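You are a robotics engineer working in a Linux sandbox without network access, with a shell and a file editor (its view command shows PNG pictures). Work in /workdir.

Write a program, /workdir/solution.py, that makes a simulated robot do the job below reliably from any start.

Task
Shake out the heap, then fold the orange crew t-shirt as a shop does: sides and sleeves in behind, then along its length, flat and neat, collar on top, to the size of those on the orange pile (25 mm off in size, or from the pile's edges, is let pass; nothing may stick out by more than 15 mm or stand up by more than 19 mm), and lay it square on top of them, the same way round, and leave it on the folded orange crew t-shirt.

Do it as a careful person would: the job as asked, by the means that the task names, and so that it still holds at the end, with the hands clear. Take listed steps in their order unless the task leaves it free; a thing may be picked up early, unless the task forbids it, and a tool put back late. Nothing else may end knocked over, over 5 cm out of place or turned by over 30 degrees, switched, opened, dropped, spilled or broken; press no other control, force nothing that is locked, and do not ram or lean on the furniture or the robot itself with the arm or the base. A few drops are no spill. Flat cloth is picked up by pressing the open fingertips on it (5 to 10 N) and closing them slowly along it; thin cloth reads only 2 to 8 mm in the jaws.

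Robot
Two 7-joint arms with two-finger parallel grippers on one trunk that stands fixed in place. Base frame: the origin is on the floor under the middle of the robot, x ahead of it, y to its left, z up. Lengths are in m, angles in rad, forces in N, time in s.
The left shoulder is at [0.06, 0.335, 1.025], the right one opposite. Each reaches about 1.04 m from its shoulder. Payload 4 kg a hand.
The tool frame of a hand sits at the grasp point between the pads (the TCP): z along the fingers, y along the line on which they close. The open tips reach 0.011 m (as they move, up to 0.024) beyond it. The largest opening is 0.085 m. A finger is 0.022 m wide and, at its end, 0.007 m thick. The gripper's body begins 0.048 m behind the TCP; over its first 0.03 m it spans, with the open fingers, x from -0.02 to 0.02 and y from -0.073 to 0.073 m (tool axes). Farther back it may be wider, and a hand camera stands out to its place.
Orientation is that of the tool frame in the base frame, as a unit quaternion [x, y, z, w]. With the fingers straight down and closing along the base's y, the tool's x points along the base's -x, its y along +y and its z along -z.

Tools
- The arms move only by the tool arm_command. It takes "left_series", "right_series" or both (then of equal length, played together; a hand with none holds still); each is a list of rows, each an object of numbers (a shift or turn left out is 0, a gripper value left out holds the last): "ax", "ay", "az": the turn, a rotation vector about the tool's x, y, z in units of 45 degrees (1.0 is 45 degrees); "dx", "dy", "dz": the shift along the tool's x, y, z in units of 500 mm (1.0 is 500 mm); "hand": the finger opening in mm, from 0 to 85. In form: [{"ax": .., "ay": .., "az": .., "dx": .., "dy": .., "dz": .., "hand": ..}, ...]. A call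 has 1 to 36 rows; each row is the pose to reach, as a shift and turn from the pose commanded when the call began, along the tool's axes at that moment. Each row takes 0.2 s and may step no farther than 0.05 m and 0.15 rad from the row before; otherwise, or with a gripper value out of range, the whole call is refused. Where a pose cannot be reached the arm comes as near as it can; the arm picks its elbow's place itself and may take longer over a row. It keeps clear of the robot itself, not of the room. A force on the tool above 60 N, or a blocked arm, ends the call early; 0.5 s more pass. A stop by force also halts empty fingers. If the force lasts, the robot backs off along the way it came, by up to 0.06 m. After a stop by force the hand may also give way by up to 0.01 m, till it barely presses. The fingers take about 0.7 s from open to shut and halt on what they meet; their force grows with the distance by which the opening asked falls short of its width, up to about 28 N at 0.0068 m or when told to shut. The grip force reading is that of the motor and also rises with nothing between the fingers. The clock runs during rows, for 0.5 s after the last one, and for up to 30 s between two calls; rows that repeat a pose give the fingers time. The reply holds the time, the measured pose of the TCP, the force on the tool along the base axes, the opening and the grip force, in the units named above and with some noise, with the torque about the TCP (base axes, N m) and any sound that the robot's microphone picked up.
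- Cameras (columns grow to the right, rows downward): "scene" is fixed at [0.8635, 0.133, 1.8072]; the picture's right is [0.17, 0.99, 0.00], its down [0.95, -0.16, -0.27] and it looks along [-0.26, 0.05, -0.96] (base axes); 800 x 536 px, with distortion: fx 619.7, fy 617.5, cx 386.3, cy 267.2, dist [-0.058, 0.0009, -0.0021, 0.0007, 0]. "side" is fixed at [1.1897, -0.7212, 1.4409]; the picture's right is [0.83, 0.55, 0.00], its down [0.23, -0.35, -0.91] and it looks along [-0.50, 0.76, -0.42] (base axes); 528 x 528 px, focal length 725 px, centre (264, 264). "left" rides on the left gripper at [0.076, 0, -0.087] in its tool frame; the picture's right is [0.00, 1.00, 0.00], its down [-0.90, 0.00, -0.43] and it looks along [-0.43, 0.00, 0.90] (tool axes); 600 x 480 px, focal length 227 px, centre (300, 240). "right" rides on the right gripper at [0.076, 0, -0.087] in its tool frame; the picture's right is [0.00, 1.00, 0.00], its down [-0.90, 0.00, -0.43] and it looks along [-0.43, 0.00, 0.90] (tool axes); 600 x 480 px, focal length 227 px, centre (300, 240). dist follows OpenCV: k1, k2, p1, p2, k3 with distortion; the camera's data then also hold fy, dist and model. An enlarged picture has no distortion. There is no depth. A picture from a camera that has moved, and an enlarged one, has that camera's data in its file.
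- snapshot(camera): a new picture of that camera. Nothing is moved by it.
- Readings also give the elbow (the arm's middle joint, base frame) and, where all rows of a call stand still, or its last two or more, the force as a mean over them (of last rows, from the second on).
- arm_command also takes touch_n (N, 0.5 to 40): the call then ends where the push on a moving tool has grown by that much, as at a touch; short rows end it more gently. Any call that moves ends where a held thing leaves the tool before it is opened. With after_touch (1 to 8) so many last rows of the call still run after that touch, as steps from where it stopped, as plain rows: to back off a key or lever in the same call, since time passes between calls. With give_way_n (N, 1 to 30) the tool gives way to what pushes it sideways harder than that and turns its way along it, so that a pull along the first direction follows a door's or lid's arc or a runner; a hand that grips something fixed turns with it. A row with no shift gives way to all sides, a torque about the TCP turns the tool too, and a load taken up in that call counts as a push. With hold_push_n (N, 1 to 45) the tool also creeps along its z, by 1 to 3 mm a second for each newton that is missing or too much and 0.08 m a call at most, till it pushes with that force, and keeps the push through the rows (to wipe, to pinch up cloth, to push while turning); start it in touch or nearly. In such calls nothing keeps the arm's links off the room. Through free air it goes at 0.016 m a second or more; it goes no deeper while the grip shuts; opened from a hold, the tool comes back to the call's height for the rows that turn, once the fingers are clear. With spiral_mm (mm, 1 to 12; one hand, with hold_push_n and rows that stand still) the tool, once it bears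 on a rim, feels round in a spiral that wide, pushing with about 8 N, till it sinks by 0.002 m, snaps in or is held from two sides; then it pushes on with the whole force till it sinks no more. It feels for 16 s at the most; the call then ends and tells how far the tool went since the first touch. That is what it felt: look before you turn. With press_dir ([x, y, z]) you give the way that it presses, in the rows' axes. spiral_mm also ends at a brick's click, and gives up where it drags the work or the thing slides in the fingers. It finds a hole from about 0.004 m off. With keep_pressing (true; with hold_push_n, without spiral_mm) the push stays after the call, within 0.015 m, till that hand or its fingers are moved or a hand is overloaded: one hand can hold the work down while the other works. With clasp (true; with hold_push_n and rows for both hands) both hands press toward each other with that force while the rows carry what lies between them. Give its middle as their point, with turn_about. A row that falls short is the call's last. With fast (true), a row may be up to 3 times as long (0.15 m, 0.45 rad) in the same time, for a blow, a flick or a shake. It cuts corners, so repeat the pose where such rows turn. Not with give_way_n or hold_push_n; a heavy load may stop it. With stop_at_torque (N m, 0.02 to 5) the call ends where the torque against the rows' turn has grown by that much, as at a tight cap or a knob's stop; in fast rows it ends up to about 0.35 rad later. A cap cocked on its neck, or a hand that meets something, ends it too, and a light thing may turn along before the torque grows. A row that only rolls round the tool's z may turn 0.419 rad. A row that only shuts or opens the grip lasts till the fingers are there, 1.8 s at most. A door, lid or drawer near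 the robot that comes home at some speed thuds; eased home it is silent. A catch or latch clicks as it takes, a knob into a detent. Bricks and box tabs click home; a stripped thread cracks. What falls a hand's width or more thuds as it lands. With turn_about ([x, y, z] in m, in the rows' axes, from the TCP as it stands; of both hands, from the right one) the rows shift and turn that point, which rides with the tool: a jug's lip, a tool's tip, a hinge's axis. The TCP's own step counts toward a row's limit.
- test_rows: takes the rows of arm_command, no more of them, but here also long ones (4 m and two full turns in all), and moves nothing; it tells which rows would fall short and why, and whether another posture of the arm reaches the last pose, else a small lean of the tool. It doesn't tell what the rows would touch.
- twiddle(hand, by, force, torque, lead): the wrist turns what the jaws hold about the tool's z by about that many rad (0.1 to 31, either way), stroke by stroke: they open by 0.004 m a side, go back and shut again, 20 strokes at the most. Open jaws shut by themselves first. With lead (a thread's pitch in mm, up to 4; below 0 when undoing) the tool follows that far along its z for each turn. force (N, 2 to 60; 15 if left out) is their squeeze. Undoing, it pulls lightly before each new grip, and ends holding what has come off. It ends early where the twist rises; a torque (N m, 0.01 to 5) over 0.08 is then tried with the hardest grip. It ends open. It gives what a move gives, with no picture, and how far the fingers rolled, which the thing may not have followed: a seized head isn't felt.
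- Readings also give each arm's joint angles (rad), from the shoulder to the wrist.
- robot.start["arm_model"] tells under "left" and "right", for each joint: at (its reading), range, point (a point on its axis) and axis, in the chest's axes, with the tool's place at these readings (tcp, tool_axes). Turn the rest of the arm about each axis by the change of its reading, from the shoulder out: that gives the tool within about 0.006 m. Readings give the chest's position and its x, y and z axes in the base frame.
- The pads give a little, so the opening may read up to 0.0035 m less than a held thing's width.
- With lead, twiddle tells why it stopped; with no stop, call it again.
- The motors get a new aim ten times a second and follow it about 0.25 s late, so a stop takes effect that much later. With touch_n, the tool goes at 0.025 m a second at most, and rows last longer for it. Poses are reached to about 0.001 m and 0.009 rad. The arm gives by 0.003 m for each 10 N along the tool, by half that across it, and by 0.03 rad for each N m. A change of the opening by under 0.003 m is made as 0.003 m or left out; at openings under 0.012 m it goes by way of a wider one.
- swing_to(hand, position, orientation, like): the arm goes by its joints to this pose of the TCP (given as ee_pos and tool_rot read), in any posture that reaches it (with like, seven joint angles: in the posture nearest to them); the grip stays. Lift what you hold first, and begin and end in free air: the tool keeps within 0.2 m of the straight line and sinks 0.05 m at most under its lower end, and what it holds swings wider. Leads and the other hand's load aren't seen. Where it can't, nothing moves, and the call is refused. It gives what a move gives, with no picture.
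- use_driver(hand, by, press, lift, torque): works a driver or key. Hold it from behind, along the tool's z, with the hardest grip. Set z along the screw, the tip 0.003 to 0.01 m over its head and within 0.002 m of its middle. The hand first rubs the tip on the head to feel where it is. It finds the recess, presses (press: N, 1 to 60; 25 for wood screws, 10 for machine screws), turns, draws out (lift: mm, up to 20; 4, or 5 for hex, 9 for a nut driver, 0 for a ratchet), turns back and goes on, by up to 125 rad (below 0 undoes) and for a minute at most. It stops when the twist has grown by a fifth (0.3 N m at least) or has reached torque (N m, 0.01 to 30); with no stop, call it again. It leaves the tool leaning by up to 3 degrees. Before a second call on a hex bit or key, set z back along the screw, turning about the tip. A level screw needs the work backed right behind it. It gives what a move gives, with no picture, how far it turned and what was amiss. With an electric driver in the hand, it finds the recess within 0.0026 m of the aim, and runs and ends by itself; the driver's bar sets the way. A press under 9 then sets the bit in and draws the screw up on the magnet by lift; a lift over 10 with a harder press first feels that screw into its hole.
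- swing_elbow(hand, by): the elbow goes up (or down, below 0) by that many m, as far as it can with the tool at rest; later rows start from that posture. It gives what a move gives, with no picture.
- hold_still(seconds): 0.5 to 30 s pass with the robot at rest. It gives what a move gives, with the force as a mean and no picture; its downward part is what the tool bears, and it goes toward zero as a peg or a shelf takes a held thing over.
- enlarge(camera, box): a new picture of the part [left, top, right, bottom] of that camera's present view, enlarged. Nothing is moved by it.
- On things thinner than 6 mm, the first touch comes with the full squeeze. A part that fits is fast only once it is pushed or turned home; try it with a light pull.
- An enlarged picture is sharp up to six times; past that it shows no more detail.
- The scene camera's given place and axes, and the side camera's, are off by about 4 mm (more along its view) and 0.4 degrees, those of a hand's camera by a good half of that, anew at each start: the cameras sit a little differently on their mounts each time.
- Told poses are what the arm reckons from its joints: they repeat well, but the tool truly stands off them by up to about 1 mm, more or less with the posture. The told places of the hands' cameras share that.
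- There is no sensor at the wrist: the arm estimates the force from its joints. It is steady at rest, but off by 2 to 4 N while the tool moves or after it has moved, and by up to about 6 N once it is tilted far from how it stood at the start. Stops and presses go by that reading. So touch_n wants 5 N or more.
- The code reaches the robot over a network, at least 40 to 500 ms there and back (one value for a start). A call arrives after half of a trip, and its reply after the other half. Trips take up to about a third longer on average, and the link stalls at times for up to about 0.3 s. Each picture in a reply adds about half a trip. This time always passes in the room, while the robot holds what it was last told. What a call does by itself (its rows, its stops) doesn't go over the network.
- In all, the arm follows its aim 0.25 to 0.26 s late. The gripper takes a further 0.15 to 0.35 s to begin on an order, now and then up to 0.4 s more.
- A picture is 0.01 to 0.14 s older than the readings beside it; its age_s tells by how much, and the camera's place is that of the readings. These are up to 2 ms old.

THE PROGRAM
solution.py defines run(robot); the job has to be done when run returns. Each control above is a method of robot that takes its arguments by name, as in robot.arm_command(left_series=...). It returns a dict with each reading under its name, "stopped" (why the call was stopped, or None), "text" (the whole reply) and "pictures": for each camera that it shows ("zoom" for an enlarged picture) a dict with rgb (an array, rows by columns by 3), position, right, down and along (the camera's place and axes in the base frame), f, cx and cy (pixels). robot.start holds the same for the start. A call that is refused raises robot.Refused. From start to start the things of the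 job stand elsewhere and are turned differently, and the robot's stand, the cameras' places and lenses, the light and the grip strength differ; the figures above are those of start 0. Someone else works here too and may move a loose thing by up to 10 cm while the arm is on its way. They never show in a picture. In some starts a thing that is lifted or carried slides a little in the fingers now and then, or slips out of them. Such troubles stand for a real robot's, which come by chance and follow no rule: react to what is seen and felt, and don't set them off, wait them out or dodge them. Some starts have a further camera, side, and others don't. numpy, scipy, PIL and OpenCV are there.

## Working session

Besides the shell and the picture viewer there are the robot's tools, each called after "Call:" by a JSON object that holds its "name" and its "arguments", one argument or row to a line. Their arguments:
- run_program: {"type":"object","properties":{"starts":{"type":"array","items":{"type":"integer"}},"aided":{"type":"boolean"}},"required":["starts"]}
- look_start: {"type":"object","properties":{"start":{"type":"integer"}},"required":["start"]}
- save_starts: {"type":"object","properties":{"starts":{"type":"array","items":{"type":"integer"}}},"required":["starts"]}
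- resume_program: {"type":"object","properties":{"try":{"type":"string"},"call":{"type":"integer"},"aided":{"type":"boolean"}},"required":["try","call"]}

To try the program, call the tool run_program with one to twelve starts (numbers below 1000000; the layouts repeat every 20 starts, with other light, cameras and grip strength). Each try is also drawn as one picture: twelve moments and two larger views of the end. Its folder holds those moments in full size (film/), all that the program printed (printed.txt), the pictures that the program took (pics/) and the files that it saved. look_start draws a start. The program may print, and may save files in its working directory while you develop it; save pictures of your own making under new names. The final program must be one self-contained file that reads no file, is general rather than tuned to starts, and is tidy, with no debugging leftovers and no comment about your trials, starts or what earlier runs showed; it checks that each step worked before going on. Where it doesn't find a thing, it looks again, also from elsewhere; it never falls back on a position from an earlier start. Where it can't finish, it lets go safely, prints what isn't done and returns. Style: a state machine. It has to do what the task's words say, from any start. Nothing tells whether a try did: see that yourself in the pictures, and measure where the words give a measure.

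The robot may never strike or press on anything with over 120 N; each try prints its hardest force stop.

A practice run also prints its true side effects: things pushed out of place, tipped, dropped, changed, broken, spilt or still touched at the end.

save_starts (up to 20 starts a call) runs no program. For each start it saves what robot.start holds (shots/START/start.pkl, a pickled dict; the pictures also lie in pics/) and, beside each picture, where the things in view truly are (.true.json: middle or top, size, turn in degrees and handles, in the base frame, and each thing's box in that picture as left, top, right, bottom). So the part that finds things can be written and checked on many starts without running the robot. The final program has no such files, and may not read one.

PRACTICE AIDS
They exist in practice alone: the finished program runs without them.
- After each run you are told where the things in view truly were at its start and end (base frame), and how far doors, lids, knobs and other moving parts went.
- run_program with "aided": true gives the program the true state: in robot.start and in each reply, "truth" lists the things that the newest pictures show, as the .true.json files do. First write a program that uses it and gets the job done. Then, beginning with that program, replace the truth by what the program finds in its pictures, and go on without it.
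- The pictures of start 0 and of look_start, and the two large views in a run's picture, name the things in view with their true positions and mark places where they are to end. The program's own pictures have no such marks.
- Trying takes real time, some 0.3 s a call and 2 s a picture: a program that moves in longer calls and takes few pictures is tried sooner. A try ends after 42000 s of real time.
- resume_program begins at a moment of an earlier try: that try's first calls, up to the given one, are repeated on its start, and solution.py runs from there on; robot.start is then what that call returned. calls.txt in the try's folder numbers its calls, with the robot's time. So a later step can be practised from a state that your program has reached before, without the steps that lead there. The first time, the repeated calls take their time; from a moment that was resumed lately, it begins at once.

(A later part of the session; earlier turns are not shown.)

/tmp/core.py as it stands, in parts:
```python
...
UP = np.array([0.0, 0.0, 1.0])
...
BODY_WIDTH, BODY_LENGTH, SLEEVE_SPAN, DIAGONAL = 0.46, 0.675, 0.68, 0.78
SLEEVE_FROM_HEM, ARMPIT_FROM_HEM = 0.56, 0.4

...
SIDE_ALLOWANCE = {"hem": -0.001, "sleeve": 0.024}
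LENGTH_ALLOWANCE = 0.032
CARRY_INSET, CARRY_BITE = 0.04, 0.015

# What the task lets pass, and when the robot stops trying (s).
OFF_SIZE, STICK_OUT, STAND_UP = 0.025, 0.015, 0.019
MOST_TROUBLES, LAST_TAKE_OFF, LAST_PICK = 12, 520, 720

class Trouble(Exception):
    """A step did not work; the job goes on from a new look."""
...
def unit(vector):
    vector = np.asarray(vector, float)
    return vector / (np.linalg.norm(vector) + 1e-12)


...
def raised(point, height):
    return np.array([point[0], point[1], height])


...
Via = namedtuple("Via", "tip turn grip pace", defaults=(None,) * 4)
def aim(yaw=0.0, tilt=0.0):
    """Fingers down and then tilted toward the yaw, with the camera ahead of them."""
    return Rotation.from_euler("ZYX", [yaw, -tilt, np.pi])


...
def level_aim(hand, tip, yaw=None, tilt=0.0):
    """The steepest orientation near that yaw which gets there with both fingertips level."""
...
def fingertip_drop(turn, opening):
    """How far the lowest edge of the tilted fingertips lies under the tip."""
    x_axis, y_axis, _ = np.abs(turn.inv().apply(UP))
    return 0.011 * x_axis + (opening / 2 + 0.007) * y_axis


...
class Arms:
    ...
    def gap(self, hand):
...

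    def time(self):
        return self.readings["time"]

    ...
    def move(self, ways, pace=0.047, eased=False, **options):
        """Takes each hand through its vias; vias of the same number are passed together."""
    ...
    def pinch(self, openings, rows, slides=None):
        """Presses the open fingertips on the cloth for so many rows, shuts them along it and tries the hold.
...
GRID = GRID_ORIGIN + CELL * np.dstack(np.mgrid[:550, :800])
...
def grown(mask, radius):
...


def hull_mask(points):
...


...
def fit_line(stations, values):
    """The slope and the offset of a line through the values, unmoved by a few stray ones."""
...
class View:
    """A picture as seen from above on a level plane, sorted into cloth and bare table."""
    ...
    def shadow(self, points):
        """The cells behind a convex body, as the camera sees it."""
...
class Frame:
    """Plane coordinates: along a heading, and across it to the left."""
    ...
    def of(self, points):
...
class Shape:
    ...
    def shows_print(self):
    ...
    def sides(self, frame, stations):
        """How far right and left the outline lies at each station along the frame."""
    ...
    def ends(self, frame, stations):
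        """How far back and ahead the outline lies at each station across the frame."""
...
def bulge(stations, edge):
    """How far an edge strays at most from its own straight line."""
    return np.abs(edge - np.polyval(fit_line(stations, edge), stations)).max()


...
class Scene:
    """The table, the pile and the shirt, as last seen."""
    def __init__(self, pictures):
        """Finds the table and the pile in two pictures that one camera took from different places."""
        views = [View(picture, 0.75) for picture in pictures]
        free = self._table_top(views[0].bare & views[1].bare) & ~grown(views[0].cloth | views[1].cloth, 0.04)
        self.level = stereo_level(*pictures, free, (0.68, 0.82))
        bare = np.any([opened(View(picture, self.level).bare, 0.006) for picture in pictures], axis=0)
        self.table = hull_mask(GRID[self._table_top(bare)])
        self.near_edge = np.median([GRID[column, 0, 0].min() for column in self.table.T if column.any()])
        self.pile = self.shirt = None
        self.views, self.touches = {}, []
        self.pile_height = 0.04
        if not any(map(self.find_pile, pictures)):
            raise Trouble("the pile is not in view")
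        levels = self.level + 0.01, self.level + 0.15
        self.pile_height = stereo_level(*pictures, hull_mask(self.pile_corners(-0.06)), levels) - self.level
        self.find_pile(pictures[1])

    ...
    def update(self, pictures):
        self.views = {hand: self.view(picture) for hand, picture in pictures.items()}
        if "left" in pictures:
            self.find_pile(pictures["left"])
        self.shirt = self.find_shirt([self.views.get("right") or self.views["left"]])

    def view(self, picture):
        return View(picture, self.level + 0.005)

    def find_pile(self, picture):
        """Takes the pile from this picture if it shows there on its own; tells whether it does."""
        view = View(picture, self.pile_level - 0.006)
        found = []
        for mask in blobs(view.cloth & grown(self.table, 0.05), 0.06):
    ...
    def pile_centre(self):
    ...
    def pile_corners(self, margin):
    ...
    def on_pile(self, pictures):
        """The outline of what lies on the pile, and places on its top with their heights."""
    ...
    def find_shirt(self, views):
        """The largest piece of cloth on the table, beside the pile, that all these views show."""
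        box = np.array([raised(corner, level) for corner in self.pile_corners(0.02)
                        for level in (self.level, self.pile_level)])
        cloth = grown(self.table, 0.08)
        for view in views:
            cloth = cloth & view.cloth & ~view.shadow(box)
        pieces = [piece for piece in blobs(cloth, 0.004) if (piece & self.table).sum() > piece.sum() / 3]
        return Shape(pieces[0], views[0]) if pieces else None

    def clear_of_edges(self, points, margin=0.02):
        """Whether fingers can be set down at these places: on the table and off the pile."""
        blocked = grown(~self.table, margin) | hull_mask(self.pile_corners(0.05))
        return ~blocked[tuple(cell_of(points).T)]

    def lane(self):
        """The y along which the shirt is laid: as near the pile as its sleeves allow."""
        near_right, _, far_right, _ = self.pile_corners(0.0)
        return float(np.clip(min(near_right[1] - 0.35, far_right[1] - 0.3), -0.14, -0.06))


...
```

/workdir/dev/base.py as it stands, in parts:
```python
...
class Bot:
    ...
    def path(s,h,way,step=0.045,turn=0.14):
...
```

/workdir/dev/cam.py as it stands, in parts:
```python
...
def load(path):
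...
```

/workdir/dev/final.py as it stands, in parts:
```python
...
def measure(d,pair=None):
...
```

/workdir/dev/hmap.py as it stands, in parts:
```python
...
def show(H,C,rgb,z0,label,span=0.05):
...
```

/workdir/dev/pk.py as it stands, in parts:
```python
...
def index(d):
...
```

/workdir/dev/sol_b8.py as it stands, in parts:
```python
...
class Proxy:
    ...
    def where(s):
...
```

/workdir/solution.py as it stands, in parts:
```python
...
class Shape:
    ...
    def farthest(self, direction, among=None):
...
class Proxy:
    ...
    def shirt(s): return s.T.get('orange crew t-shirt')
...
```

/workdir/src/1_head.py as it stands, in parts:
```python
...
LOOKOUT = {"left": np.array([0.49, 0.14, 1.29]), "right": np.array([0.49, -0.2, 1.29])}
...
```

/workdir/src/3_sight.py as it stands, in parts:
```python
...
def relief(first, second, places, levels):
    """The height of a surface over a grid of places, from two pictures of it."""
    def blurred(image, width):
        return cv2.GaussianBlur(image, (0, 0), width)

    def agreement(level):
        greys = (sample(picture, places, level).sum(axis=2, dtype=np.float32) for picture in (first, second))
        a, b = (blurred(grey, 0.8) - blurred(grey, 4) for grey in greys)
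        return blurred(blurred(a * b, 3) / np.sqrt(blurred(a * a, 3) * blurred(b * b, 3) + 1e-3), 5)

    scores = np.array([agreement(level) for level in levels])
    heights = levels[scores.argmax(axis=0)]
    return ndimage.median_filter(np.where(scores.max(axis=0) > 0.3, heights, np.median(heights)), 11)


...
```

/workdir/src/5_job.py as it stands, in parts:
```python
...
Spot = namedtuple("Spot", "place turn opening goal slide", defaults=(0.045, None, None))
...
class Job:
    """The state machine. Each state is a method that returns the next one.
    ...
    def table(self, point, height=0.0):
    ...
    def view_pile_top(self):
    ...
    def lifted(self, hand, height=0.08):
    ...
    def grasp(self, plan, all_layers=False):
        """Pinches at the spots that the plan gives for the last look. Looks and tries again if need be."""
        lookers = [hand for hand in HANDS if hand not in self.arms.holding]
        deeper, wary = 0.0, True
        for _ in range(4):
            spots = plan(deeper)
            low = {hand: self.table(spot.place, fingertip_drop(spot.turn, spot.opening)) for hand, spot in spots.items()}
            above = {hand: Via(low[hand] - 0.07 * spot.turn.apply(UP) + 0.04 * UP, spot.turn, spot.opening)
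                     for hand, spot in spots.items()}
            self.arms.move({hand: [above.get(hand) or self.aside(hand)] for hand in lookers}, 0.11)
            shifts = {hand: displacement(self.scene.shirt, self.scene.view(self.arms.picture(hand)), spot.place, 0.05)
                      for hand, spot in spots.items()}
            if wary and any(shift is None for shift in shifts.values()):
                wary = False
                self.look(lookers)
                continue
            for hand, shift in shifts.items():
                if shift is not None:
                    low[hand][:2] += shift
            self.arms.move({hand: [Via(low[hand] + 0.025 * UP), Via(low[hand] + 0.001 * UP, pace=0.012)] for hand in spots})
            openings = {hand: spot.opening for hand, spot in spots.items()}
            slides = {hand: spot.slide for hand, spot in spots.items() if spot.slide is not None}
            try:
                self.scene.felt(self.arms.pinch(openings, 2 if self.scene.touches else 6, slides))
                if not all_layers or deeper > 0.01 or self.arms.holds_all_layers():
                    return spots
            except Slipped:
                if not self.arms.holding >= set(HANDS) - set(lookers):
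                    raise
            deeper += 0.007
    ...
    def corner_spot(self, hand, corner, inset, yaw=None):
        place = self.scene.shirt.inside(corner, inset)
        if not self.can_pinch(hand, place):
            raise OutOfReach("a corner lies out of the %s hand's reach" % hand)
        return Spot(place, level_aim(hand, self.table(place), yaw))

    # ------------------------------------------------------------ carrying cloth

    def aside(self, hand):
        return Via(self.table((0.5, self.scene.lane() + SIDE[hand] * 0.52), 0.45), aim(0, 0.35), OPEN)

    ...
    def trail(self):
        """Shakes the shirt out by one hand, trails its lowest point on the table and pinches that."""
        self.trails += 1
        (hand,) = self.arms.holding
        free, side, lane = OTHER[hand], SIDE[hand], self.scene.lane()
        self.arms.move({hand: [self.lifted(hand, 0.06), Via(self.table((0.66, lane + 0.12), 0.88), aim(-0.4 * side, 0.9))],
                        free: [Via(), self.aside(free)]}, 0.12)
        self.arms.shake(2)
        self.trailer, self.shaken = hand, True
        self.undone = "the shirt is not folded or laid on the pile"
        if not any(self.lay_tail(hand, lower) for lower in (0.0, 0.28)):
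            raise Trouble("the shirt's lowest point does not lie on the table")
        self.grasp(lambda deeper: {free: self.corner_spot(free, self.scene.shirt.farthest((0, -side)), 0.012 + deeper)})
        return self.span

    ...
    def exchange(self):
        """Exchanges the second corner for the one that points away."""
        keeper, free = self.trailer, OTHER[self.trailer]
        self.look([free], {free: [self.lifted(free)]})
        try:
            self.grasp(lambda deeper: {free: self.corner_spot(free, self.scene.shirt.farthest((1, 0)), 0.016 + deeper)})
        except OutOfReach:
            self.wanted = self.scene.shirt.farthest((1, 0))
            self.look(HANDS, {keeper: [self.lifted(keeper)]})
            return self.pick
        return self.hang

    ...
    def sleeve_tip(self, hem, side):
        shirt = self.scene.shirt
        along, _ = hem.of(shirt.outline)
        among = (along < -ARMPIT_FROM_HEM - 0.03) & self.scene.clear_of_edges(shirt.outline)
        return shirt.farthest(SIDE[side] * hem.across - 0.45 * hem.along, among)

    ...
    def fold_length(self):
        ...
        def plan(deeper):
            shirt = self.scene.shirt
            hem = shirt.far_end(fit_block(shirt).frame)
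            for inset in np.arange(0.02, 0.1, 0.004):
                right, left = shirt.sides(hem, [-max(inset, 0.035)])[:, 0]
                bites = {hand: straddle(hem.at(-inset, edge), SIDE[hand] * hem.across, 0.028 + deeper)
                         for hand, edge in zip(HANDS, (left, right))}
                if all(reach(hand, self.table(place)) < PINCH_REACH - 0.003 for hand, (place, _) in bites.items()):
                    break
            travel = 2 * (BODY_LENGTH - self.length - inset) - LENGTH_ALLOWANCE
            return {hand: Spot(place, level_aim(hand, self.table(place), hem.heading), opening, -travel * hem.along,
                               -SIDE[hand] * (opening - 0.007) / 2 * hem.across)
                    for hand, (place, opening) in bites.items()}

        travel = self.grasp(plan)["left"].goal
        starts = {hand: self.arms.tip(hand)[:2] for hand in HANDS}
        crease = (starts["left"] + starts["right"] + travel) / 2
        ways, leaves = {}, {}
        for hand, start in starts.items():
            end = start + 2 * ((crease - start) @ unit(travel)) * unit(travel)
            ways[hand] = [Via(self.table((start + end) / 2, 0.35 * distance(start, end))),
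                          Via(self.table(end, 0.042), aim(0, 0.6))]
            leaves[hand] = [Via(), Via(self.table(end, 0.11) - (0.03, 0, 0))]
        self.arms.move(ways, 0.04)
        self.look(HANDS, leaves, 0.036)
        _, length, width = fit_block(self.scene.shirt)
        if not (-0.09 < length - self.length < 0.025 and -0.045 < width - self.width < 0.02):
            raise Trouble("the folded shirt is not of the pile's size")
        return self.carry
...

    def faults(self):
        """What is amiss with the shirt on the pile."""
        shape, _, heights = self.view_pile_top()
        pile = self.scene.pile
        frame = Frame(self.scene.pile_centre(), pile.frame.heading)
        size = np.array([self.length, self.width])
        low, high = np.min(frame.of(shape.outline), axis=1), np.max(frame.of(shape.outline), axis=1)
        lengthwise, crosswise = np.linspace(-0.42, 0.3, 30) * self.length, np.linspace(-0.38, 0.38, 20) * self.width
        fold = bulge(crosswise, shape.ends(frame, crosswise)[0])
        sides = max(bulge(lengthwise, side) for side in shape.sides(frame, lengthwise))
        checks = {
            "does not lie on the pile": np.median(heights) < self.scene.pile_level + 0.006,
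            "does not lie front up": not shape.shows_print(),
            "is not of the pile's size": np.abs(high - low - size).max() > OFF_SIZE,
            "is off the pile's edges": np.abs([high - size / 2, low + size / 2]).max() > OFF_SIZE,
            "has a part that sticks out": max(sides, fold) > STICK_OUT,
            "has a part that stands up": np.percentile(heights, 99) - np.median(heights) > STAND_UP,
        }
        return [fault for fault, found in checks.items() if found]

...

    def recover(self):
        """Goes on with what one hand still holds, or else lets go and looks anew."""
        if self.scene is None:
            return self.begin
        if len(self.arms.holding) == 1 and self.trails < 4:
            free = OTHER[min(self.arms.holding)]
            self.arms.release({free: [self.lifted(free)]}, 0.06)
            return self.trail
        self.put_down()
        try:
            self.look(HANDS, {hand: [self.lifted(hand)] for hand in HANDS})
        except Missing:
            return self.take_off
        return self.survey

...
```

```bash
cd /workdir; diff -rq src dev/old/src_b14
python3 - <<'E'
import json,glob,numpy as np
out=[]
for k in range(20):
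    f=glob.glob('/workdir/shots/%d/pics/*.true.json'%k)
    for g in f:
        T={t['name']:t for t in json.load(open(g))['things']}
        if 'orange pile' in T: break
    p=T['orange pile']; h=np.radians(p['yaw']+90); a=np.array([np.cos(h),np.sin(h)]); c=np.array([-a[1],a[0]]); o=np.array(p['top'][:2])
    out.append((k,(o-0.181*a-0.149*c).round(3).tolist(),(o+0.181*a-0.149*c).round(3).tolist()))
for x in sorted(out,key=lambda x:x[1][1])[:7]: print(x)
E
sed -n 1,60p dev/mock.py | cut -c1-170; cat dev/build.sh; cat dev/replay.py | head -30
```

```text
(18, [0.491, 0.217], [0.845, 0.292])
(2, [0.553, 0.222], [0.91, 0.278])
(13, [0.547, 0.226], [0.902, 0.295])
(16, [0.561, 0.229], [0.915, 0.304])
(5, [0.55, 0.232], [0.91, 0.263])
(11, [0.522, 0.234], [0.871, 0.328])
(8, [0.537, 0.235], [0.886, 0.329])
"""kinematic mock with a synthetic scene whose shirt follows the stages"""
import pickle,sys,numpy as np,os,glob,json,cv2,time
sys.path.insert(0,'/workdir/dev'); from kin import *
ns={}; exec(compile(open('/workdir/solution.py').read(),'solution.py','exec'),ns)
class Refused(Exception): pass
rng=np.random.default_rng(0); RES=0.002; O=np.array([-0.3,-1.2])
def px(P): return np.round((np.asarray(P)-O)[:,::-1]/RES).astype(np.int32)
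noise=cv2.GaussianBlur(rng.normal(size=(1100,1300)).astype(np.float32),(0,0),2)[...,None]*40
def lay(poly,col,im):
    m=np.zeros(im.shape[:2],np.uint8); cv2.fillPoly(m,[px(poly)],1); im[m>0]=(np.array(col)+noise*0.7)[m>0]
def body(c,l=1,r=1):
    half=lambda w:[(0,.23),(.41,.23),(.54,.29),(.61,.2),(.67,.08),(.655,0)] if w else [(0,.146),(.648,.146),(.67,.08),(.655,0)]
    return [(c[0]-u,c[1]+v) for u,v in half(l)]+[(c[0]-u,c[1]-v) for u,v in half(r)[::-1]]
class R:
    Refused=Refused
    def __init__(s,k):
        s.start=pickle.load(open(f'/workdir/shots/{k}/start.pkl','rb')); s.st=dict(s.start); s.t=0; s.rec=[]
        s.arm={h:Arm(s.start['arm_model'][h]) for h in ('left','right')}; t=[]
        for f in glob.glob(f'/workdir/shots/{k}/pics/*.true.json'):
            j=json.load(open(f)); t+=[x for x in (j if isinstance(j,list) else j['things']) if x['name']=='orange pile']
        s.start['truth']=t[:1]; s.P=t[0]; s.flip=k%20 in(1,4,12); s.lays=0; s.stage='heap'; s.shut=set()
        a=np.linspace(0,6.28,30); sg=-1 if s.flip else 1
        s.poly=np.array([0.65,0])+(0.11+0.04*(np.cos(a-4.0)>0.95))[:,None]*np.c_[np.cos(a),np.sin(a)]*sg; s.placed=False
    def tag(s):
        import traceback; return '/'.join(f.name for f in traceback.extract_stack() if f.name in('pick','trail','span','exchange','hang','take_hem','draw_flat','fold_side
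    def tip(s,h): return np.array(s.st[h+'_ee_pos'])+0.024*Rot.from_quat(s.st[h+'_tool_rot']).apply([0,0,1])
    def follow(s,kw):
        import traceback; w=[f.name for f in traceback.extract_stack()]; l,r=s.tip('left'),s.tip('right'); m=(l+r)/2
        if 'trail' in w and 'grasp' not in w and 'look' not in w: s.placed=False; s.poly=[(0.62,0.03),(0.72,-0.2),(0.7,-0.45),(0.55,-0.45),(0.54,-0.2)] if s.st['right_fin
        if 'lay_toward_robot' in w:
            s.poly=[l[:2],(0.86,m[1]+0.14),(0.8,m[1]+0.02),r[:2]] if 'span' in w else [l[:2],(0.56,m[1]+.23),(0.93,m[1]+.23),(0.93,m[1]-.23),(0.56,m[1]-.23),r[:2]]
        elif 'draw' in w: s.c=(m[0]+0.017,m[1]); s.poly=body(s.c); s.folds=0
        if 'fold_side' in w and 'release' in w: s.folds+=1; s.poly=body(s.c,0,s.folds==1)
        if 'fold_length_a' in w and 'grasp' not in w and 'look' not in w and 'pair' not in w:
            s.poly=[(0.41,s.c[1]+.146),(0.85,s.c[1]+.146),(0.85,s.c[1]-.146),(0.41,s.c[1]-.146)]
        if 'fold_length' in w and 'release' in w:
            y=s.c[1]; s.poly=[(0.51,y+.146),(0.848,y+.146),(0.87,y+.08),(0.855,y),(0.87,y-.08),(0.848,y-.146),(0.51,y-.146)] if 'fold_length_a' in w else [(0.73,y+.146),(
        if ('carry' in w or 'carry_c' in w) and 'release' in w: s.placed=True
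    def render(s,h,zoom=1):
        r=Rot.from_quat(s.st[h+'_tool_rot']); p=dict(position=np.array(s.st[h+'_ee_pos'])+r.apply([0.076,0,-0.087]),right=r.apply([0,1,0]),down=r.apply([-0.903,0,-0.43]),
        u,v=np.meshgrid(np.arange(600),np.arange(480)); d=p['along']+((u-300)/227)[...,None]*p['right']+((v-240)/227)[...,None]*p['down']
        def plane(im,z):
            t=(z-p['position'][2])/np.minimum(d[...,2],-1e-3); q=((p['position']+d*t[...,None])[...,:2]-O)/RES
            return cv2.remap(im,q[...,1].astype(np.float32),q[...,0].astype(np.float32),cv2.INTER_LINEAR)
        im=np.full((1100,1300,3),100,np.float32); lay([(.4,-.46),(1.22,-.46),(1.22,.78),(.4,.78)],(100,140,190),im)
        if not s.placed: lay(s.poly,(225,140,60),im)
        out=plane(im,0.74); a=np.radians(s.P['yaw']+90); U=np.array([np.cos(a),np.sin(a)]); V=np.array([-U[1],U[0]]); c=np.array(s.P['top'][:2])
        im=np.zeros((1100,1300,3),np.float32); lay([c+x*U+y*V for x,y in [(-.186,.143),(.164,.143),(.186,.08),(.17,0),(.186,-.08),(.164,-.143),(-.186,-.143)]],(225,140,60
        lay([c+x*U+y*V for x,y in [(-.04,.04),(.04,.04),(.04,-.04),(-.04,-.04)]],(235,235,235),im)
        for z in (0.75,0.77,0.787+0.02*s.placed):
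            o=plane(im,z); m=o[...,0]>150; out[m]=o[m]
        p['rgb']=np.clip(out,0,255).astype(np.uint8); return p
    def upd(s,h):
        a=s.arm[h]; p,Rm,_,P=a.fk(a.q); s.st[h+'_ee_pos']=p.tolist(); s.st[h+'_tool_rot']=Rot.from_matrix(Rm).as_quat().tolist(); s.st[h+'_joint angles']=a.q.tolist(); s.
    def links(s,h):
        a=s.arm[h]; p,Rm,_,P=a.fk(a.q); t=np.linspace(0,1,7)[:,None]
        return np.vstack([P[3]+(P[5]-P[3])*t,P[5]+(p-P[5])*t,p+Rm@[0.076,0,-0.087]])
    def arm_command(s,fast=False,**kw):
        text='a: b'; hs=[h for h in ('left','right') if h+'_series' in kw]; n=len(kw[hs[0]+'_series']); assert 1<=n<=36 and all(len(kw[h+'_series'])==n for h in hs)
        z={h:(np.array(s.st[h+'_ee_pos']),Rot.from_quat(s.st[h+'_tool_rot'])) for h in hs}; prev=dict(z); stop=None; near=9
#!/bin/bash
# build.sh [overlay]  -> solution.py
cd /workdir; cat src/[1-5]_*.py > /tmp/core.py
if [ -n "$1" ]; then cat /tmp/core.py "$@" > solution.py; else cp /tmp/core.py solution.py; fi
import sys,glob,re,numpy as np
sys.path.insert(0,'/workdir/dev'); sys.path.insert(0,'/tmp')
from cam import load; from pk import index
import core
from core import *
class Run:
    def __init__(s,d):
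        s.d=d; s.I=index(d); s.L=open(d+'/log.txt').read().split('\n')
        s.scene=Scene([s.pic('left.*begin',0),s.pic('left.*begin',1)]); s.scene.level=float([l for l in s.L if l.startswith('   level')][3].split()[1])
    def pic(s,pat,k=0): return load([x[0] for x in s.I if re.search(pat,x[1])][k])
    def look(s,pat,k=0): s.scene.update({h:s.pic(h+'.*'+pat,k) for h in HANDS}); return s.scene.shirt
```

```bash
cd /workdir; python3 - <<'E'
import re
def sub(f,a,b):
    s=open(f).read(); assert s.count(a)==1,(f,a,s.count(a)); open(f,'w').write(s.replace(a,b))
H,S,V,J='src/1_head.py','src/4_scene.py','src/3_sight.py','src/5_job.py'
sub(H,'''LENGTH_ALLOWANCE = 0.032
''','''LENGTH_ALLOWANCE = {"left": 0.038, "right": 0.027}
USUAL_PINCH, BEND_PER_THICKNESS = 0.003, 10
''')
sub(H,"SLEEVE_FROM_HEM, ARMPIT_FROM_HEM = 0.56, 0.4","SLEEVE_FROM_HEM, ARMPIT_FROM_HEM, SLEEVE_ROOM = 0.56, 0.4, 0.33")
# scene
sub(S,'''        self.pile = self.shirt = None
''','''        self.right_edge = GRID[self.table & (GRID[..., 0] < self.near_edge + 0.15)][:, 1].min()
        self.pile = self.shirt = None
''')
sub(S,'''        self.views = {hand: self.view(picture) for hand, picture in pictures.items()}
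        if "left" in pictures:
            self.find_pile(pictures["left"])
''','''        if "left" in pictures:
            self.find_pile(pictures["left"])
        self.views = {hand: self.view(picture) for hand, picture in pictures.items()}
''')
sub(S,'''    def view(self, picture):
        return View(picture, self.level + 0.005)
''','''    def view(self, picture):
        """What a picture shows on the table, without the pile."""
        view = View(picture, self.level + 0.005)
        view.cloth &= ~view.shadow(np.array([raised(corner, level) for corner in self.pile_corners(0.02)
                                             for level in (self.level, self.pile_level)]))
        return view
''')
sub(S,'''        """The largest piece of cloth on the table, beside the pile, that all these views show."""
        box = np.array([raised(corner, level) for corner in self.pile_corners(0.02)
                        for level in (self.level, self.pile_level)])
        cloth = grown(self.table, 0.08)
        for view in views:
            cloth = cloth & view.cloth & ~view.shadow(box)
''','''        """The largest piece of cloth on the table that all these views show."""
        cloth = grown(self.table, 0.08) & np.all([view.cloth for view in views], axis=0)
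''')
sub(S,'''    def clear_of_edges(self, points, margin=0.02):
        """Whether fingers can be set down at these places: on the table and off the pile."""
        blocked = grown(~self.table, margin) | hull_mask(self.pile_corners(0.05))
''','''    def clear_of_edges(self, points, from_edge=0.02, from_pile=0.05):
        """Whether fingers can be set down at these places: on the table and off the pile."""
        blocked = grown(~self.table, from_edge) | hull_mask(self.pile_corners(from_pile))
''')
sub(S,'''        """The y along which the shirt is laid: as near the pile as its sleeves allow."""
        near_right, _, far_right, _ = self.pile_corners(0.0)
        return float(np.clip(min(near_right[1] - 0.35, far_right[1] - 0.3), -0.14, -0.06))
''','''        """The y along which the shirt is laid, with its sleeves between the pile and the table's edge."""
        near_right, _, far_right, _ = self.pile_corners(0.0)
        beside_pile = min(near_right[1] - SLEEVE_ROOM - 0.02, far_right[1] - BODY_WIDTH / 2 - 0.07)
        return float(np.clip(max(beside_pile, self.right_edge + SLEEVE_ROOM), -0.14, -0.06))
''')
# sight
sub(V,'''    """How far an edge strays at most from its own straight line."""
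    return np.abs(edge - np.polyval(fit_line(stations, edge), stations)).max()
''','''    """How far an edge, measured outward, stands at most beyond its own straight line."""
    return (edge - np.polyval(fit_line(stations, edge), stations)).max()
''')
# job
sub(J,'''        among = (along < -ARMPIT_FROM_HEM - 0.03) & self.scene.clear_of_edges(shirt.outline)
''','''        among = (along < -ARMPIT_FROM_HEM - 0.03) & self.scene.clear_of_edges(shirt.outline, 0.012, 0.025)
''')
sub(J,'''            travel = 2 * (BODY_LENGTH - self.length - inset) - LENGTH_ALLOWANCE
''','''            travel = 2 * (BODY_LENGTH - self.length - inset)
''')
sub(J,'''            end = start + 2 * ((crease - start) @ unit(travel)) * unit(travel)
''','''            # The thicker a pinch, the more cloth goes into the bend under the fingers.
            bend = BEND_PER_THICKNESS * np.clip(self.arms.gap(hand) - USUAL_PINCH, -0.0015, 0.001)
            end = start + (2 * (crease - start) @ unit(travel) - LENGTH_ALLOWANCE[hand] - bend) * unit(travel)
''')
a=open(J).read(); i=a.index('    def faults(self):'); j=a.index('    def recover(self):')
a=a[:i]+'''    def measure(self):
        """Whether the shirt lies front up on the pile, and by how much it departs from the ideal."""
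        shape, _, heights = self.view_pile_top()
        frame = Frame(self.scene.pile_centre(), self.scene.pile.frame.heading)
        size = np.array([self.length, self.width])
        low, high = np.min(frame.of(shape.outline), axis=1), np.max(frame.of(shape.outline), axis=1)
        lengthwise, crosswise = np.linspace(-0.42, 0.3, 30) * self.length, np.linspace(-0.38, 0.38, 20) * self.width
        (right, left), (fold, _) = shape.sides(frame, lengthwise), shape.ends(frame, crosswise)
        departures = {
            "off in size": np.abs(high - low - size).max(),
            "off the pile's edges": np.abs([high - size / 2, low + size / 2]).max(),
            "sticking out": max(bulge(lengthwise, -right), bulge(lengthwise, left), bulge(crosswise, -fold)),
            "standing up": np.percentile(heights, 99) - np.median(heights),
        }
        return np.median(heights) > self.scene.pile_level + 0.006 and shape.shows_print(), departures

    def inspect(self):
        """Measures the shirt on the pile, and starts anew if it will not pass."""
        front_up, departures = self.measure()
        report = ", ".join("%.0f mm %s" % (1000 * amount, what) for what, amount in departures.items())
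        if front_up and all(departures[what] <= limit for what, limit in TOLERANCES.items()):
            print("Done: the shirt lies folded on the pile (%s)." % report)
            return None
        self.undone = "the shirt does not lie " + ("neatly (%s)" % report if front_up else "front up on the pile")
        print("inspect: " + self.undone)
        return self.take_off

    # ------------------------------------------------------------ states: after a mishap

    def take_off(self):
        """Lifts the shirt off the pile by a thick part near a corner, by another corner after each failure."""
        if self.arms.time() > LAST_TAKE_OFF:
            return self.give_up
        _, places, heights = self.view_pile_top()
        level = self.scene.pile_level
        thickness = np.percentile(heights, 90) - level
        if thickness < 0.012:
            raise Trouble("the shirt is not on the pile")
        thick = places[heights > level + 0.7 * thickness]
        corner = Frame((0, 0), self.scene.pile.frame.heading + (self.troubles - 0.5) * np.pi / 2)
        place = np.median(thick[np.argsort(corner.of(thick)[0])[-len(thick) // 20:]], axis=0)
        turn = level_aim("left", raised(place, level))
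        low = raised(place, level + 0.016 + fingertip_drop(turn, 0.06))
        self.arms.move({"left": [Via(low + (thickness + 0.06) * UP, turn, 0.06, 0.11), Via(low + thickness * UP, pace=0.03)]})
        self.arms.move({"left": [Via(low)]}, 0.005, touch_n=10)
        self.arms.pinch({"left": 0.06}, 8)
        self.undone = "the shirt is not folded or laid on the pile"
        self.arms.move({"left": [Via(low + 0.62 * UP, aim(0, 0.7))]}, 0.06)
        self.trails = self.spreads = 0
        return self.trail

'''+a[j:]
open(J,'w').write(a)
sub(H,'''OFF_SIZE, STICK_OUT, STAND_UP = 0.025, 0.015, 0.019
''','''TOLERANCES = {"off in size": 0.025, "off the pile's edges": 0.025, "sticking out": 0.015, "standing up": 0.019}
''')
E
dev/build.sh; python3 -m pyflakes solution.py 2>&1 | head; awk 'length>125' solution.py | head
cat > dev/chk15.py <<'E'
import sys,glob,re,numpy as np
sys.path.insert(0,'/workdir/dev'); sys.path.insert(0,'/tmp')
from cam import load; from pk import index
from core import *
for d in sorted(sum((glob.glob(g) for g in sys.argv[1].split(',')),[])):
    I=index(d); P=lambda pat,k=0: load([x[0] for x in I if re.search(pat,x[1])][k])
    sc=Scene([P('left.*begin',0),P('left.*begin',1)])
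    out=[d[-4:],'right edge %.3f lane %.3f'%(sc.right_edge,sc.lane())]
    z=[x[0] for x in I if re.search('enlarge.*view_pile_top',x[1])][:2]
    if len(z)==2:
        j=Job.__new__(Job); j.scene=sc; j.length,j.width=sc.pile.length+0.012,sc.pile.width+0.007
        sc.find_pile(P('enlarge.*carry')); r=sc.on_pile([load(f) for f in z]); j.view_pile_top=lambda: r
        ok,dep=j.measure(); out+=[ok,[round(1000*v,1) for v in dep.values()]]
        _,places,heights=r; level=sc.pile_level; th=np.percentile(heights,90)-level; thick=places[heights>level+0.7*th]; fr=Frame(sc.pile_centre(),sc.pile.frame.heading)
        for t in range(4):
            c=Frame((0,0),sc.pile.frame.heading+(t-0.5)*np.pi/2); p=np.median(thick[np.argsort(c.of(thick)[0])[-len(thick)//20:]],axis=0); out.append((np.array(fr.of(p))*1000).round().astype(int).tolist())
    print(*out)
E
python3 dev/chk15.py 'runs/014*,runs/013*'
```

```text
python3.13: No module named pyflakes
        stations = (0.65, 0, 0.8, None), (0.63, 0.28, 0.56, aim(0, 0.5)), (0.62, 0.38, 0.52, None), (0.6, 0.48, 0.42, aim(0, 0.3))
        self.arms.move({hand: [Via(self.table((x, lane + side * out), height - lower), turn) for x, out, height, turn in stations],
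            return [self.lifted(hand), Via(self.table((0.8, y), 0.7), aim(0, 0.8)), Via(self.table((0.58, y), 0.08), aim(0, 0.3))]
        self.arms.move({"left": [Via(low + (thickness + 0.06) * UP, turn, 0.06, 0.11), Via(low + thickness * UP, pace=0.03)]})
4000 right edge -0.452 lane -0.104 True [np.float64(6.9), np.float64(12.4), np.float64(3.7), np.float64(7.5)] [88, -98] [93, 100] [-122, 96] [-133, -92]
4026 right edge -0.446 lane -0.069 True [np.float64(5.2), np.float64(9.7), np.float64(1.9), np.float64(10.5)] [75, -94] [100, 96] [-134, 95] [-137, -95]
4055 right edge -0.442 lane -0.060
4064 right edge -0.450 lane -0.060 True [np.float64(10.0), np.float64(7.7), np.float64(3.3), np.float64(16.5)] [66, -97] [72, 97] [-99, 101] [-118, -99]
4088 right edge -0.450 lane -0.112 True [np.float64(9.3), np.float64(12.9), np.float64(2.2), np.float64(10.5)] [86, -96] [87, 95] [-116, 99] [-132, -94]
4111 right edge -0.444 lane -0.107 True [np.float64(7.3), np.float64(6.0), np.float64(3.7), np.float64(15.0)] [92, -100] [93, 98] [-134, 101] [-132, -60]
4134 right edge -0.446 lane -0.060 True [np.float64(23.0), np.float64(21.1), np.float64(7.3), np.float64(10.5)] [72, -89] [80, 90] [-134, 92] [-133, -97]
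4157 right edge -0.450 lane -0.094 True [np.float64(10.8), np.float64(15.5), np.float64(4.0), np.float64(12.0)] [50, -101] [95, 101] [-134, 96] [-120, -101]
4172 right edge -0.450 lane -0.072
4198 right edge -0.444 lane -0.114
4219 right edge -0.450 lane -0.060
4222 right edge -0.452 lane -0.122
5001 right edge -0.450 lane -0.108 True [np.float64(3.5), np.float64(10.6), np.float64(2.9), np.float64(10.5)] [74, -97] [89, 102] [-122, 99] [-106, -79]
5023 right edge -0.460 lane -0.060 True [np.float64(2.3), np.float64(7.9), np.float64(3.6), np.float64(15.0)] [90, -96] [113, 98] [-129, 98] [-132, -98]
5045 right edge -0.444 lane -0.109 True [np.float64(3.3), np.float64(7.1), np.float64(2.9), np.float64(10.5)] [65, -94] [78, 94] [-125, 97] [-127, -89]
5067 right edge -0.448 lane -0.093 True [np.float64(17.8), np.float64(15.9), np.float64(18.8), np.float64(15.0)] [66, -98] [62, 99] [-140, 92] [-47, -90]
5089 right edge -0.448 lane -0.060 True [np.float64(3.4), np.float64(6.9), np.float64(4.6), np.float64(9.0)] [121, -93] [116, 95] [-97, 86] [-134, -96]
5110 right edge -0.444 lane -0.060 True [np.float64(15.2), np.float64(9.5), np.float64(5.0), np.float64(10.5)] [119, -95] [115, 95] [-134, 94] [-130, -85]
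5132 right edge -0.450 lane -0.072 True [np.float64(9.4), np.float64(8.8), np.float64(3.9), np.float64(15.0)] [90, -97] [102, 100] [-141, 96] [-135, -96]
5153 right edge -0.454 lane -0.121 True [np.float64(7.0), np.float64(6.2), np.float64(2.1), np.float64(13.5)] [75, -94] [85, 94] [-135, 99] [-140, -88]
5176 right edge -0.448 lane -0.117 True [np.float64(5.3), np.float64(6.7), np.float64(3.8), np.float64(13.5)] [81, -93] [95, 97] [-134, 97] [-137, -91]
5198 right edge -0.450 lane -0.120 True [np.float64(12.6), np.float64(8.0), np.float64(3.9), np.float64(13.5)] [100, -99] [79, 95] [-136, 99] [-134, -97]
5219 right edge -0.446 lane -0.060 True [np.float64(8.6), np.float64(8.7), np.float64(5.5), np.float64(15.0)] [115, -97] [114, 97] [-132, 97] [-111, -95]
5235 right edge -0.442 lane -0.060 True [np.float64(6.8), np.float64(6.1), np.float64(3.6), np.float64(18.0)] [68, -94] [87, 98] [-135, 93] [-132, -93]
```

```bash
cd /workdir; python3 - <<'E'
def sub(f,a,b):
    s=open(f).read(); assert s.count(a)==1,(f,a,s.count(a)); open(f,'w').write(s.replace(a,b))
H,A,S,V,J='src/1_head.py','src/2_arms.py','src/4_scene.py','src/3_sight.py','src/5_job.py'
sub(H,'{"left": 0.038, "right": 0.027}','{"left": 0.039, "right": 0.026}')
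sub(H,'0.56, 0.4, 0.33','0.56, 0.4, 0.325')
sub(S,'SLEEVE_ROOM - 0.02,','SLEEVE_ROOM - 0.025,')
sub(V,'''    return ndimage.median_filter(np.where(scores.max(axis=0) > 0.3, heights, np.median(heights)), 11)
''','''    return blurred(ndimage.median_filter(np.where(scores.max(axis=0) > 0.3, heights, np.median(heights)), 11), 3)
''')
sub(J,'''        stations = (0.65, 0, 0.8, None), (0.63, 0.28, 0.56, aim(0, 0.5)), (0.62, 0.38, 0.52, None), (0.6, 0.48, 0.42, aim(0, 0.3))
        self.arms.move({hand: [Via(self.table((x, lane + side * out), height - lower), turn) for x, out, height, turn in stations],
                        free: [self.aside(free), Via(), Via(LOOKOUT[free])]}, 0.06)
''','''        stations = ((0.65, 0, 0.8, None), (0.63, 0.28, 0.56, aim(0, 0.5)),
                    (0.62, 0.38, 0.52, None), (0.6, 0.48, 0.42, aim(0, 0.3)))
        way = [Via(self.table((x, lane + side * out), height - lower), turn) for x, out, height, turn in stations]
        self.arms.move({hand: way, free: [self.aside(free), Via(), Via(LOOKOUT[free])]}, 0.06)
''')
sub(J,'''            return [self.lifted(hand), Via(self.table((0.8, y), 0.7), aim(0, 0.8)), Via(self.table((0.58, y), 0.08), aim(0, 0.3))]
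''','''            return [self.lifted(hand), Via(self.table((0.8, y), 0.7), aim(0, 0.8)),
                    Via(self.table((0.58, y), 0.08), aim(0, 0.3))]
''')
sub(J,'''        self.arms.move({"left": [Via(low + (thickness + 0.06) * UP, turn, 0.06, 0.11), Via(low + thickness * UP, pace=0.03)]})
''','''        self.arms.move({"left": [Via(low + (thickness + 0.06) * UP, turn, 0.06, 0.11),
                                 Via(low + thickness * UP, pace=0.03)]})
''')
E
dev/build.sh; awk 'length>120{print FILENAME":"FNR": "length}' src/*; sed -i 's/\[round(1000\*v,1) for v/[round(float(1000*v),1) for v/' dev/chk15.py; python3 dev/chk15.py 'runs/014*' | cut -c1-75; (python3 dev/mock.py 18 2 13 16 > /tmp/m1.txt 2>&1 &  python3 dev/mock.py 1 4 9 15 > /tmp/m2.txt 2>&1; wait); cat /tmp/m1.txt /tmp/m2.txt | cut -c1-200 | tail -40
```

```text
src/5_job.py:87: 121
src/5_job.py:100: 124
src/5_job.py:239: 123
5001 right edge -0.450 lane -0.108 True [3.5, 10.6, 2.9, 10.2] [74, -97] [9
5023 right edge -0.460 lane -0.060 True [2.3, 7.9, 3.6, 14.8] [89, -96] [11
5045 right edge -0.444 lane -0.109 True [3.3, 7.1, 2.9, 10.6] [65, -94] [77
5067 right edge -0.448 lane -0.093 True [17.8, 15.9, 18.8, 15.5] [69, -98] 
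5089 right edge -0.448 lane -0.060 True [3.4, 6.9, 4.6, 9.5] [120, -93] [11
5110 right edge -0.444 lane -0.060 True [15.2, 9.5, 5.0, 10.2] [119, -95] [
5132 right edge -0.450 lane -0.072 True [9.4, 8.8, 3.9, 14.6] [89, -97] [10
5153 right edge -0.454 lane -0.121 True [7.0, 6.2, 2.1, 13.4] [73, -95] [83
5176 right edge -0.448 lane -0.117 True [5.3, 6.7, 3.8, 12.8] [82, -94] [95
5198 right edge -0.450 lane -0.125 True [12.6, 8.0, 3.9, 12.8] [102, -98] [
5219 right edge -0.446 lane -0.060 True [8.6, 8.7, 5.5, 14.8] [116, -97] [1
5235 right edge -0.442 lane -0.060 True [6.8, 6.1, 3.6, 18.8] [67, -94] [86
Done: the shirt lies folded on the pile (7 mm off in size, 4 mm off the pile's edges, 1 mm sticking out, 1 mm standing up).
18 204 s; shortfalls 0 near 0 swings 0
Done: the shirt lies folded on the pile (8 mm off in size, 5 mm off the pile's edges, 1 mm sticking out, 1 mm standing up).
2 202 s; shortfalls 0 near 0 swings 0
Done: the shirt lies folded on the pile (8 mm off in size, 5 mm off the pile's edges, 1 mm sticking out, 1 mm standing up).
13 203 s; shortfalls 0 near 0 swings 0
Done: the shirt lies folded on the pile (7 mm off in size, 5 mm off the pile's edges, 1 mm sticking out, 1 mm standing up).
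16 202 s; shortfalls 0 near 0 swings 0
Done: the shirt lies folded on the pile (8 mm off in size, 5 mm off the pile's edges, 0 mm sticking out, 1 mm standing up).
1 203 s; shortfalls 0 near 0 swings 0
Done: the shirt lies folded on the pile (6 mm off in size, 3 mm off the pile's edges, 2 mm sticking out, 1 mm standing up).
4 203 s; shortfalls 0 near 0 swings 0
Done: the shirt lies folded on the pile (7 mm off in size, 5 mm off the pile's edges, 1 mm sticking out, 1 mm standing up).
9 203 s; shortfalls 0 near 0 swings 0
Done: the shirt lies folded on the pile (8 mm off in size, 4 mm off the pile's edges, 1 mm sticking out, 1 mm standing up).
15 204 s; shortfalls 0 near 0 swings 0
```

```bash
cd /workdir; python3 - <<'E'
def sub(f,a,b):
    s=open(f).read(); assert s.count(a)==1,(f,a,s.count(a)); open(f,'w').write(s.replace(a,b))
J='src/5_job.py'
sub(J,'''            low = {hand: self.table(spot.place, fingertip_drop(spot.turn, spot.opening)) for hand, spot in spots.items()}
''','''            low = {hand: self.table(spot.place, fingertip_drop(spot.turn, spot.opening))
                   for hand, spot in spots.items()}
''')
sub(J,'''            self.arms.move({hand: [Via(low[hand] + 0.025 * UP), Via(low[hand] + 0.001 * UP, pace=0.012)] for hand in spots})
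''','''            self.arms.move({hand: [Via(low[hand] + 0.025 * UP), Via(low[hand] + 0.001 * UP, pace=0.012)]
                            for hand in spots})
''')
sub(J,'''    def aside(self, hand):
''','''    def outermost(self, hand, direction, inset):
        """The plan to pinch the shirt where it reaches farthest in that direction."""
        return lambda deeper: {hand: self.corner_spot(hand, self.scene.shirt.farthest(direction), inset + deeper)}

    # ------------------------------------------------------------ carrying cloth

    def aside(self, hand):
''')
sub(J,'''        return Spot(place, level_aim(hand, self.table(place), yaw))

    # ------------------------------------------------------------ carrying cloth

''','''        return Spot(place, level_aim(hand, self.table(place), yaw))

''')
sub(J,'''self.grasp(lambda deeper: {free: self.corner_spot(free, self.scene.shirt.farthest((0, -side)), 0.012 + deeper)})''','''self.grasp(self.outermost(free, (0, -side), 0.012))''')
sub(J,'''self.grasp(lambda deeper: {free: self.corner_spot(free, self.scene.shirt.farthest((1, 0)), 0.016 + deeper)})''','''self.grasp(self.outermost(free, (1, 0), 0.016))''')
E
cat > dev/ov_mock_off.py <<'E'

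_m=Job.measure
def _measure(s):
    ok,d=_m(s)
    if not getattr(s,'_once',0): s._once=1; d["sticking out"]=0.02
    return ok,d
Job.measure=_measure
E
dev/build.sh dev/ov_mock_off.py; (python3 dev/mock.py 18 0 > /tmp/m1.txt 2>&1 &  python3 dev/mock.py 9 15 > /tmp/m2.txt 2>&1; wait); cat /tmp/m1.txt /tmp/m2.txt | cut -c1-200 | tail -40; dev/build.sh; awk 'length>120{print FILENAME":"FNR": "length}' src/*; python3 - <<'E'
import ast,re
src=open('/workdir/solution.py').read(); t=ast.parse(src)
names=set()
for n in ast.walk(t):
    if isinstance(n,(ast.FunctionDef,ast.ClassDef)): names.add(n.name)
for n in t.body:
    if isinstance(n,ast.Assign):
        for x in ast.walk(n.targets[0]):
            if isinstance(x,ast.Name): names.add(x.id)
print('unused',[n for n in names if len(re.findall(r'\b'+n+r'\b',src))<2])
import builtins
defined=set(dir(builtins))|{x.id for x in ast.walk(t) if isinstance(x,ast.Name) and isinstance(x.ctx,ast.Store)}|{a.arg for x in ast.walk(t) if isinstance(x,ast.arguments) for a in x.args+[y for y in (x.vararg,x.kwarg) if y]}|names|{(a.asname or a.name) for x in ast.walk(t) if isinstance(x,(ast.Import,ast.ImportFrom)) for a in x.names}|{x.name for x in ast.walk(t) if isinstance(x,ast.ExceptHandler)}
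print('undefined',{x.id for x in ast.walk(t) if isinstance(x,ast.Name)}-defined)
print(re.findall(r'truth|open\(|debug|trial',src), len(src.split('\n')))
E
sed -n 1,60p solution.py
```

```text
inspect: the shirt does not lie neatly (7 mm off in size, 4 mm off the pile's edges, 20 mm sticking out, 1 mm standing up)
Done: the shirt lies folded on the pile (6 mm off in size, 4 mm off the pile's edges, 1 mm sticking out, 1 mm standing up).
18 414 s; shortfalls 0 near 0 swings 0
inspect: the shirt does not lie neatly (8 mm off in size, 4 mm off the pile's edges, 20 mm sticking out, 1 mm standing up)
Done: the shirt lies folded on the pile (7 mm off in size, 4 mm off the pile's edges, 1 mm sticking out, 1 mm standing up).
0 395 s; shortfalls 0 near 0 swings 0
inspect: the shirt does not lie neatly (7 mm off in size, 5 mm off the pile's edges, 20 mm sticking out, 1 mm standing up)
Done: the shirt lies folded on the pile (6 mm off in size, 4 mm off the pile's edges, 1 mm sticking out, 1 mm standing up).
9 410 s; shortfalls 0 near 0 swings 0
inspect: the shirt does not lie neatly (8 mm off in size, 4 mm off the pile's edges, 20 mm sticking out, 1 mm standing up)
Done: the shirt lies folded on the pile (7 mm off in size, 4 mm off the pile's edges, 1 mm sticking out, 1 mm standing up).
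15 411 s; shortfalls 0 near 0 swings 0
src/5_job.py:245: 123
unused []
undefined set()
[] 1310
"""Shake out a heaped T-shirt, fold it as a shop does and lay it on the pile.

Cloth that hangs from one corner has the opposite corner lowest. That leads from
the heap to a hold on both sleeves, and from there to the hem. Laid out by its
hem, back up, the shirt has its sides and then its hem end folded over. Lifted by
that fold, it turns collar side up as it is laid on the pile. The hand cameras
check every step.

Lengths are in m, angles in rad, and places in the robot's base frame.
"""

import re
from collections import namedtuple

import cv2
import numpy as np
from scipy import ndimage
from scipy.spatial.transform import Rotation

HANDS = ("left", "right")
OTHER = {"left": "right", "right": "left"}
SIDE = {"left": 1.0, "right": -1.0}
UP = np.array([0.0, 0.0, 1.0])

# The robot. A hand's "tip" is the point between the ends of its shut fingers.
SHOULDER = {hand: np.array([0.06, 0.335 * SIDE[hand], 1.025]) for hand in HANDS}
UPPER_ARM, FOREARM, WRIST_TO_TIP, TCP_TO_TIP = 0.4208, 0.3143, 0.3335, 0.024
WRIST_BEND, FOLDED_ARM = 1.97, 0.3
FULL_REACH, PINCH_REACH = 1.06, 1.032
OPEN, EMPTY_GAP, ALL_LAYERS_GAP = 0.085, 0.0007, 0.0055

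# Where the hands look from, and by how much they shift to look again.
LOOKOUT = {"left": np.array([0.49, 0.14, 1.29]), "right": np.array([0.49, -0.2, 1.29])}
OTHER_VIEWS = ((0.15, 0.1, 0.05), (0.0, -0.12, 0.12), (0.25, 0.0, -0.05))

# The shirt, spread out.
BODY_WIDTH, BODY_LENGTH, SLEEVE_SPAN, DIAGONAL = 0.46, 0.675, 0.68, 0.78
SLEEVE_FROM_HEM, ARMPIT_FROM_HEM, SLEEVE_ROOM = 0.56, 0.4, 0.325

# The folds. The allowances make up for the cloth that a crease takes and that a pinch drags.
# The sides are folded narrower than the pile, as they ease apart while the shirt hangs.
HEM_FROM_EDGE = 0.63
NARROWER = {"hem": 0.013, "sleeve": 0.023}
SIDE_ALLOWANCE = {"hem": -0.001, "sleeve": 0.024}
LENGTH_ALLOWANCE = {"left": 0.039, "right": 0.026}
USUAL_PINCH, BEND_PER_THICKNESS = 0.003, 10
CARRY_INSET, CARRY_BITE = 0.04, 0.015

# What the task lets pass, and when the robot stops trying (s).
TOLERANCES = {"off in size": 0.025, "off the pile's edges": 0.025, "sticking out": 0.015, "standing up": 0.019}
MOST_TROUBLES, LAST_TAKE_OFF, LAST_PICK = 12, 520, 720


class Trouble(Exception):
    """A step did not work; the job goes on from a new look."""


class Slipped(Trouble):
    """Cloth has left a hand."""
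```

```bash
cd /workdir; sed -n 245p src/5_job.py; python3 - <<'E'
f='src/5_job.py'; s=open(f).read()
a='''            self.grasp(self.outermost(free, (1, 0), 0.016))'''
import re
L=s.split('\n')
for i,l in enumerate(L):
    if len(l)>120: print(i,l)
E
awk 'length>120{print FILENAME":"FNR": "$0}' src/*
```

```text
        self.arms.move({hand: [self.lifted(hand, 0.06), Via(self.table((0.66, lane + 0.12), 0.88), aim(-0.4 * side, 0.9))],
244         self.arms.move({hand: [self.lifted(hand, 0.06), Via(self.table((0.66, lane + 0.12), 0.88), aim(-0.4 * side, 0.9))],
src/5_job.py:245:         self.arms.move({hand: [self.lifted(hand, 0.06), Via(self.table((0.66, lane + 0.12), 0.88), aim(-0.4 * side, 0.9))],
```

```bash
cd /workdir; python3 - <<'E'
f='src/5_job.py'; s=open(f).read()
a='''        self.arms.move({hand: [self.lifted(hand, 0.06), Via(self.table((0.66, lane + 0.12), 0.88), aim(-0.4 * side, 0.9))],
                        free: [Via(), self.aside(free)]}, 0.12)
'''
b='''        high = Via(self.table((0.66, lane + 0.12), 0.88), aim(-0.4 * side, 0.9))
        self.arms.move({hand: [self.lifted(hand, 0.06), high], free: [Via(), self.aside(free)]}, 0.12)
'''
assert s.count(a)==1; open(f,'w').write(s.replace(a,b))
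E
dev/build.sh; python3 dev/mock.py 6 17 | cut -c1-150; cp -r src dev/old/src_b15; cp solution.py dev/old/solution_b15.py
```

```text
Done: the shirt lies folded on the pile (9 mm off in size, 4 mm off the pile's edges, 2 mm sticking out, 1 mm standing up).
6 204 s; shortfalls 0 near 0 swings 0
Done: the shirt lies folded on the pile (8 mm off in size, 4 mm off the pile's edges, 2 mm sticking out, 1 mm standing up).
17 204 s; shortfalls 0 near 0 swings 0
```

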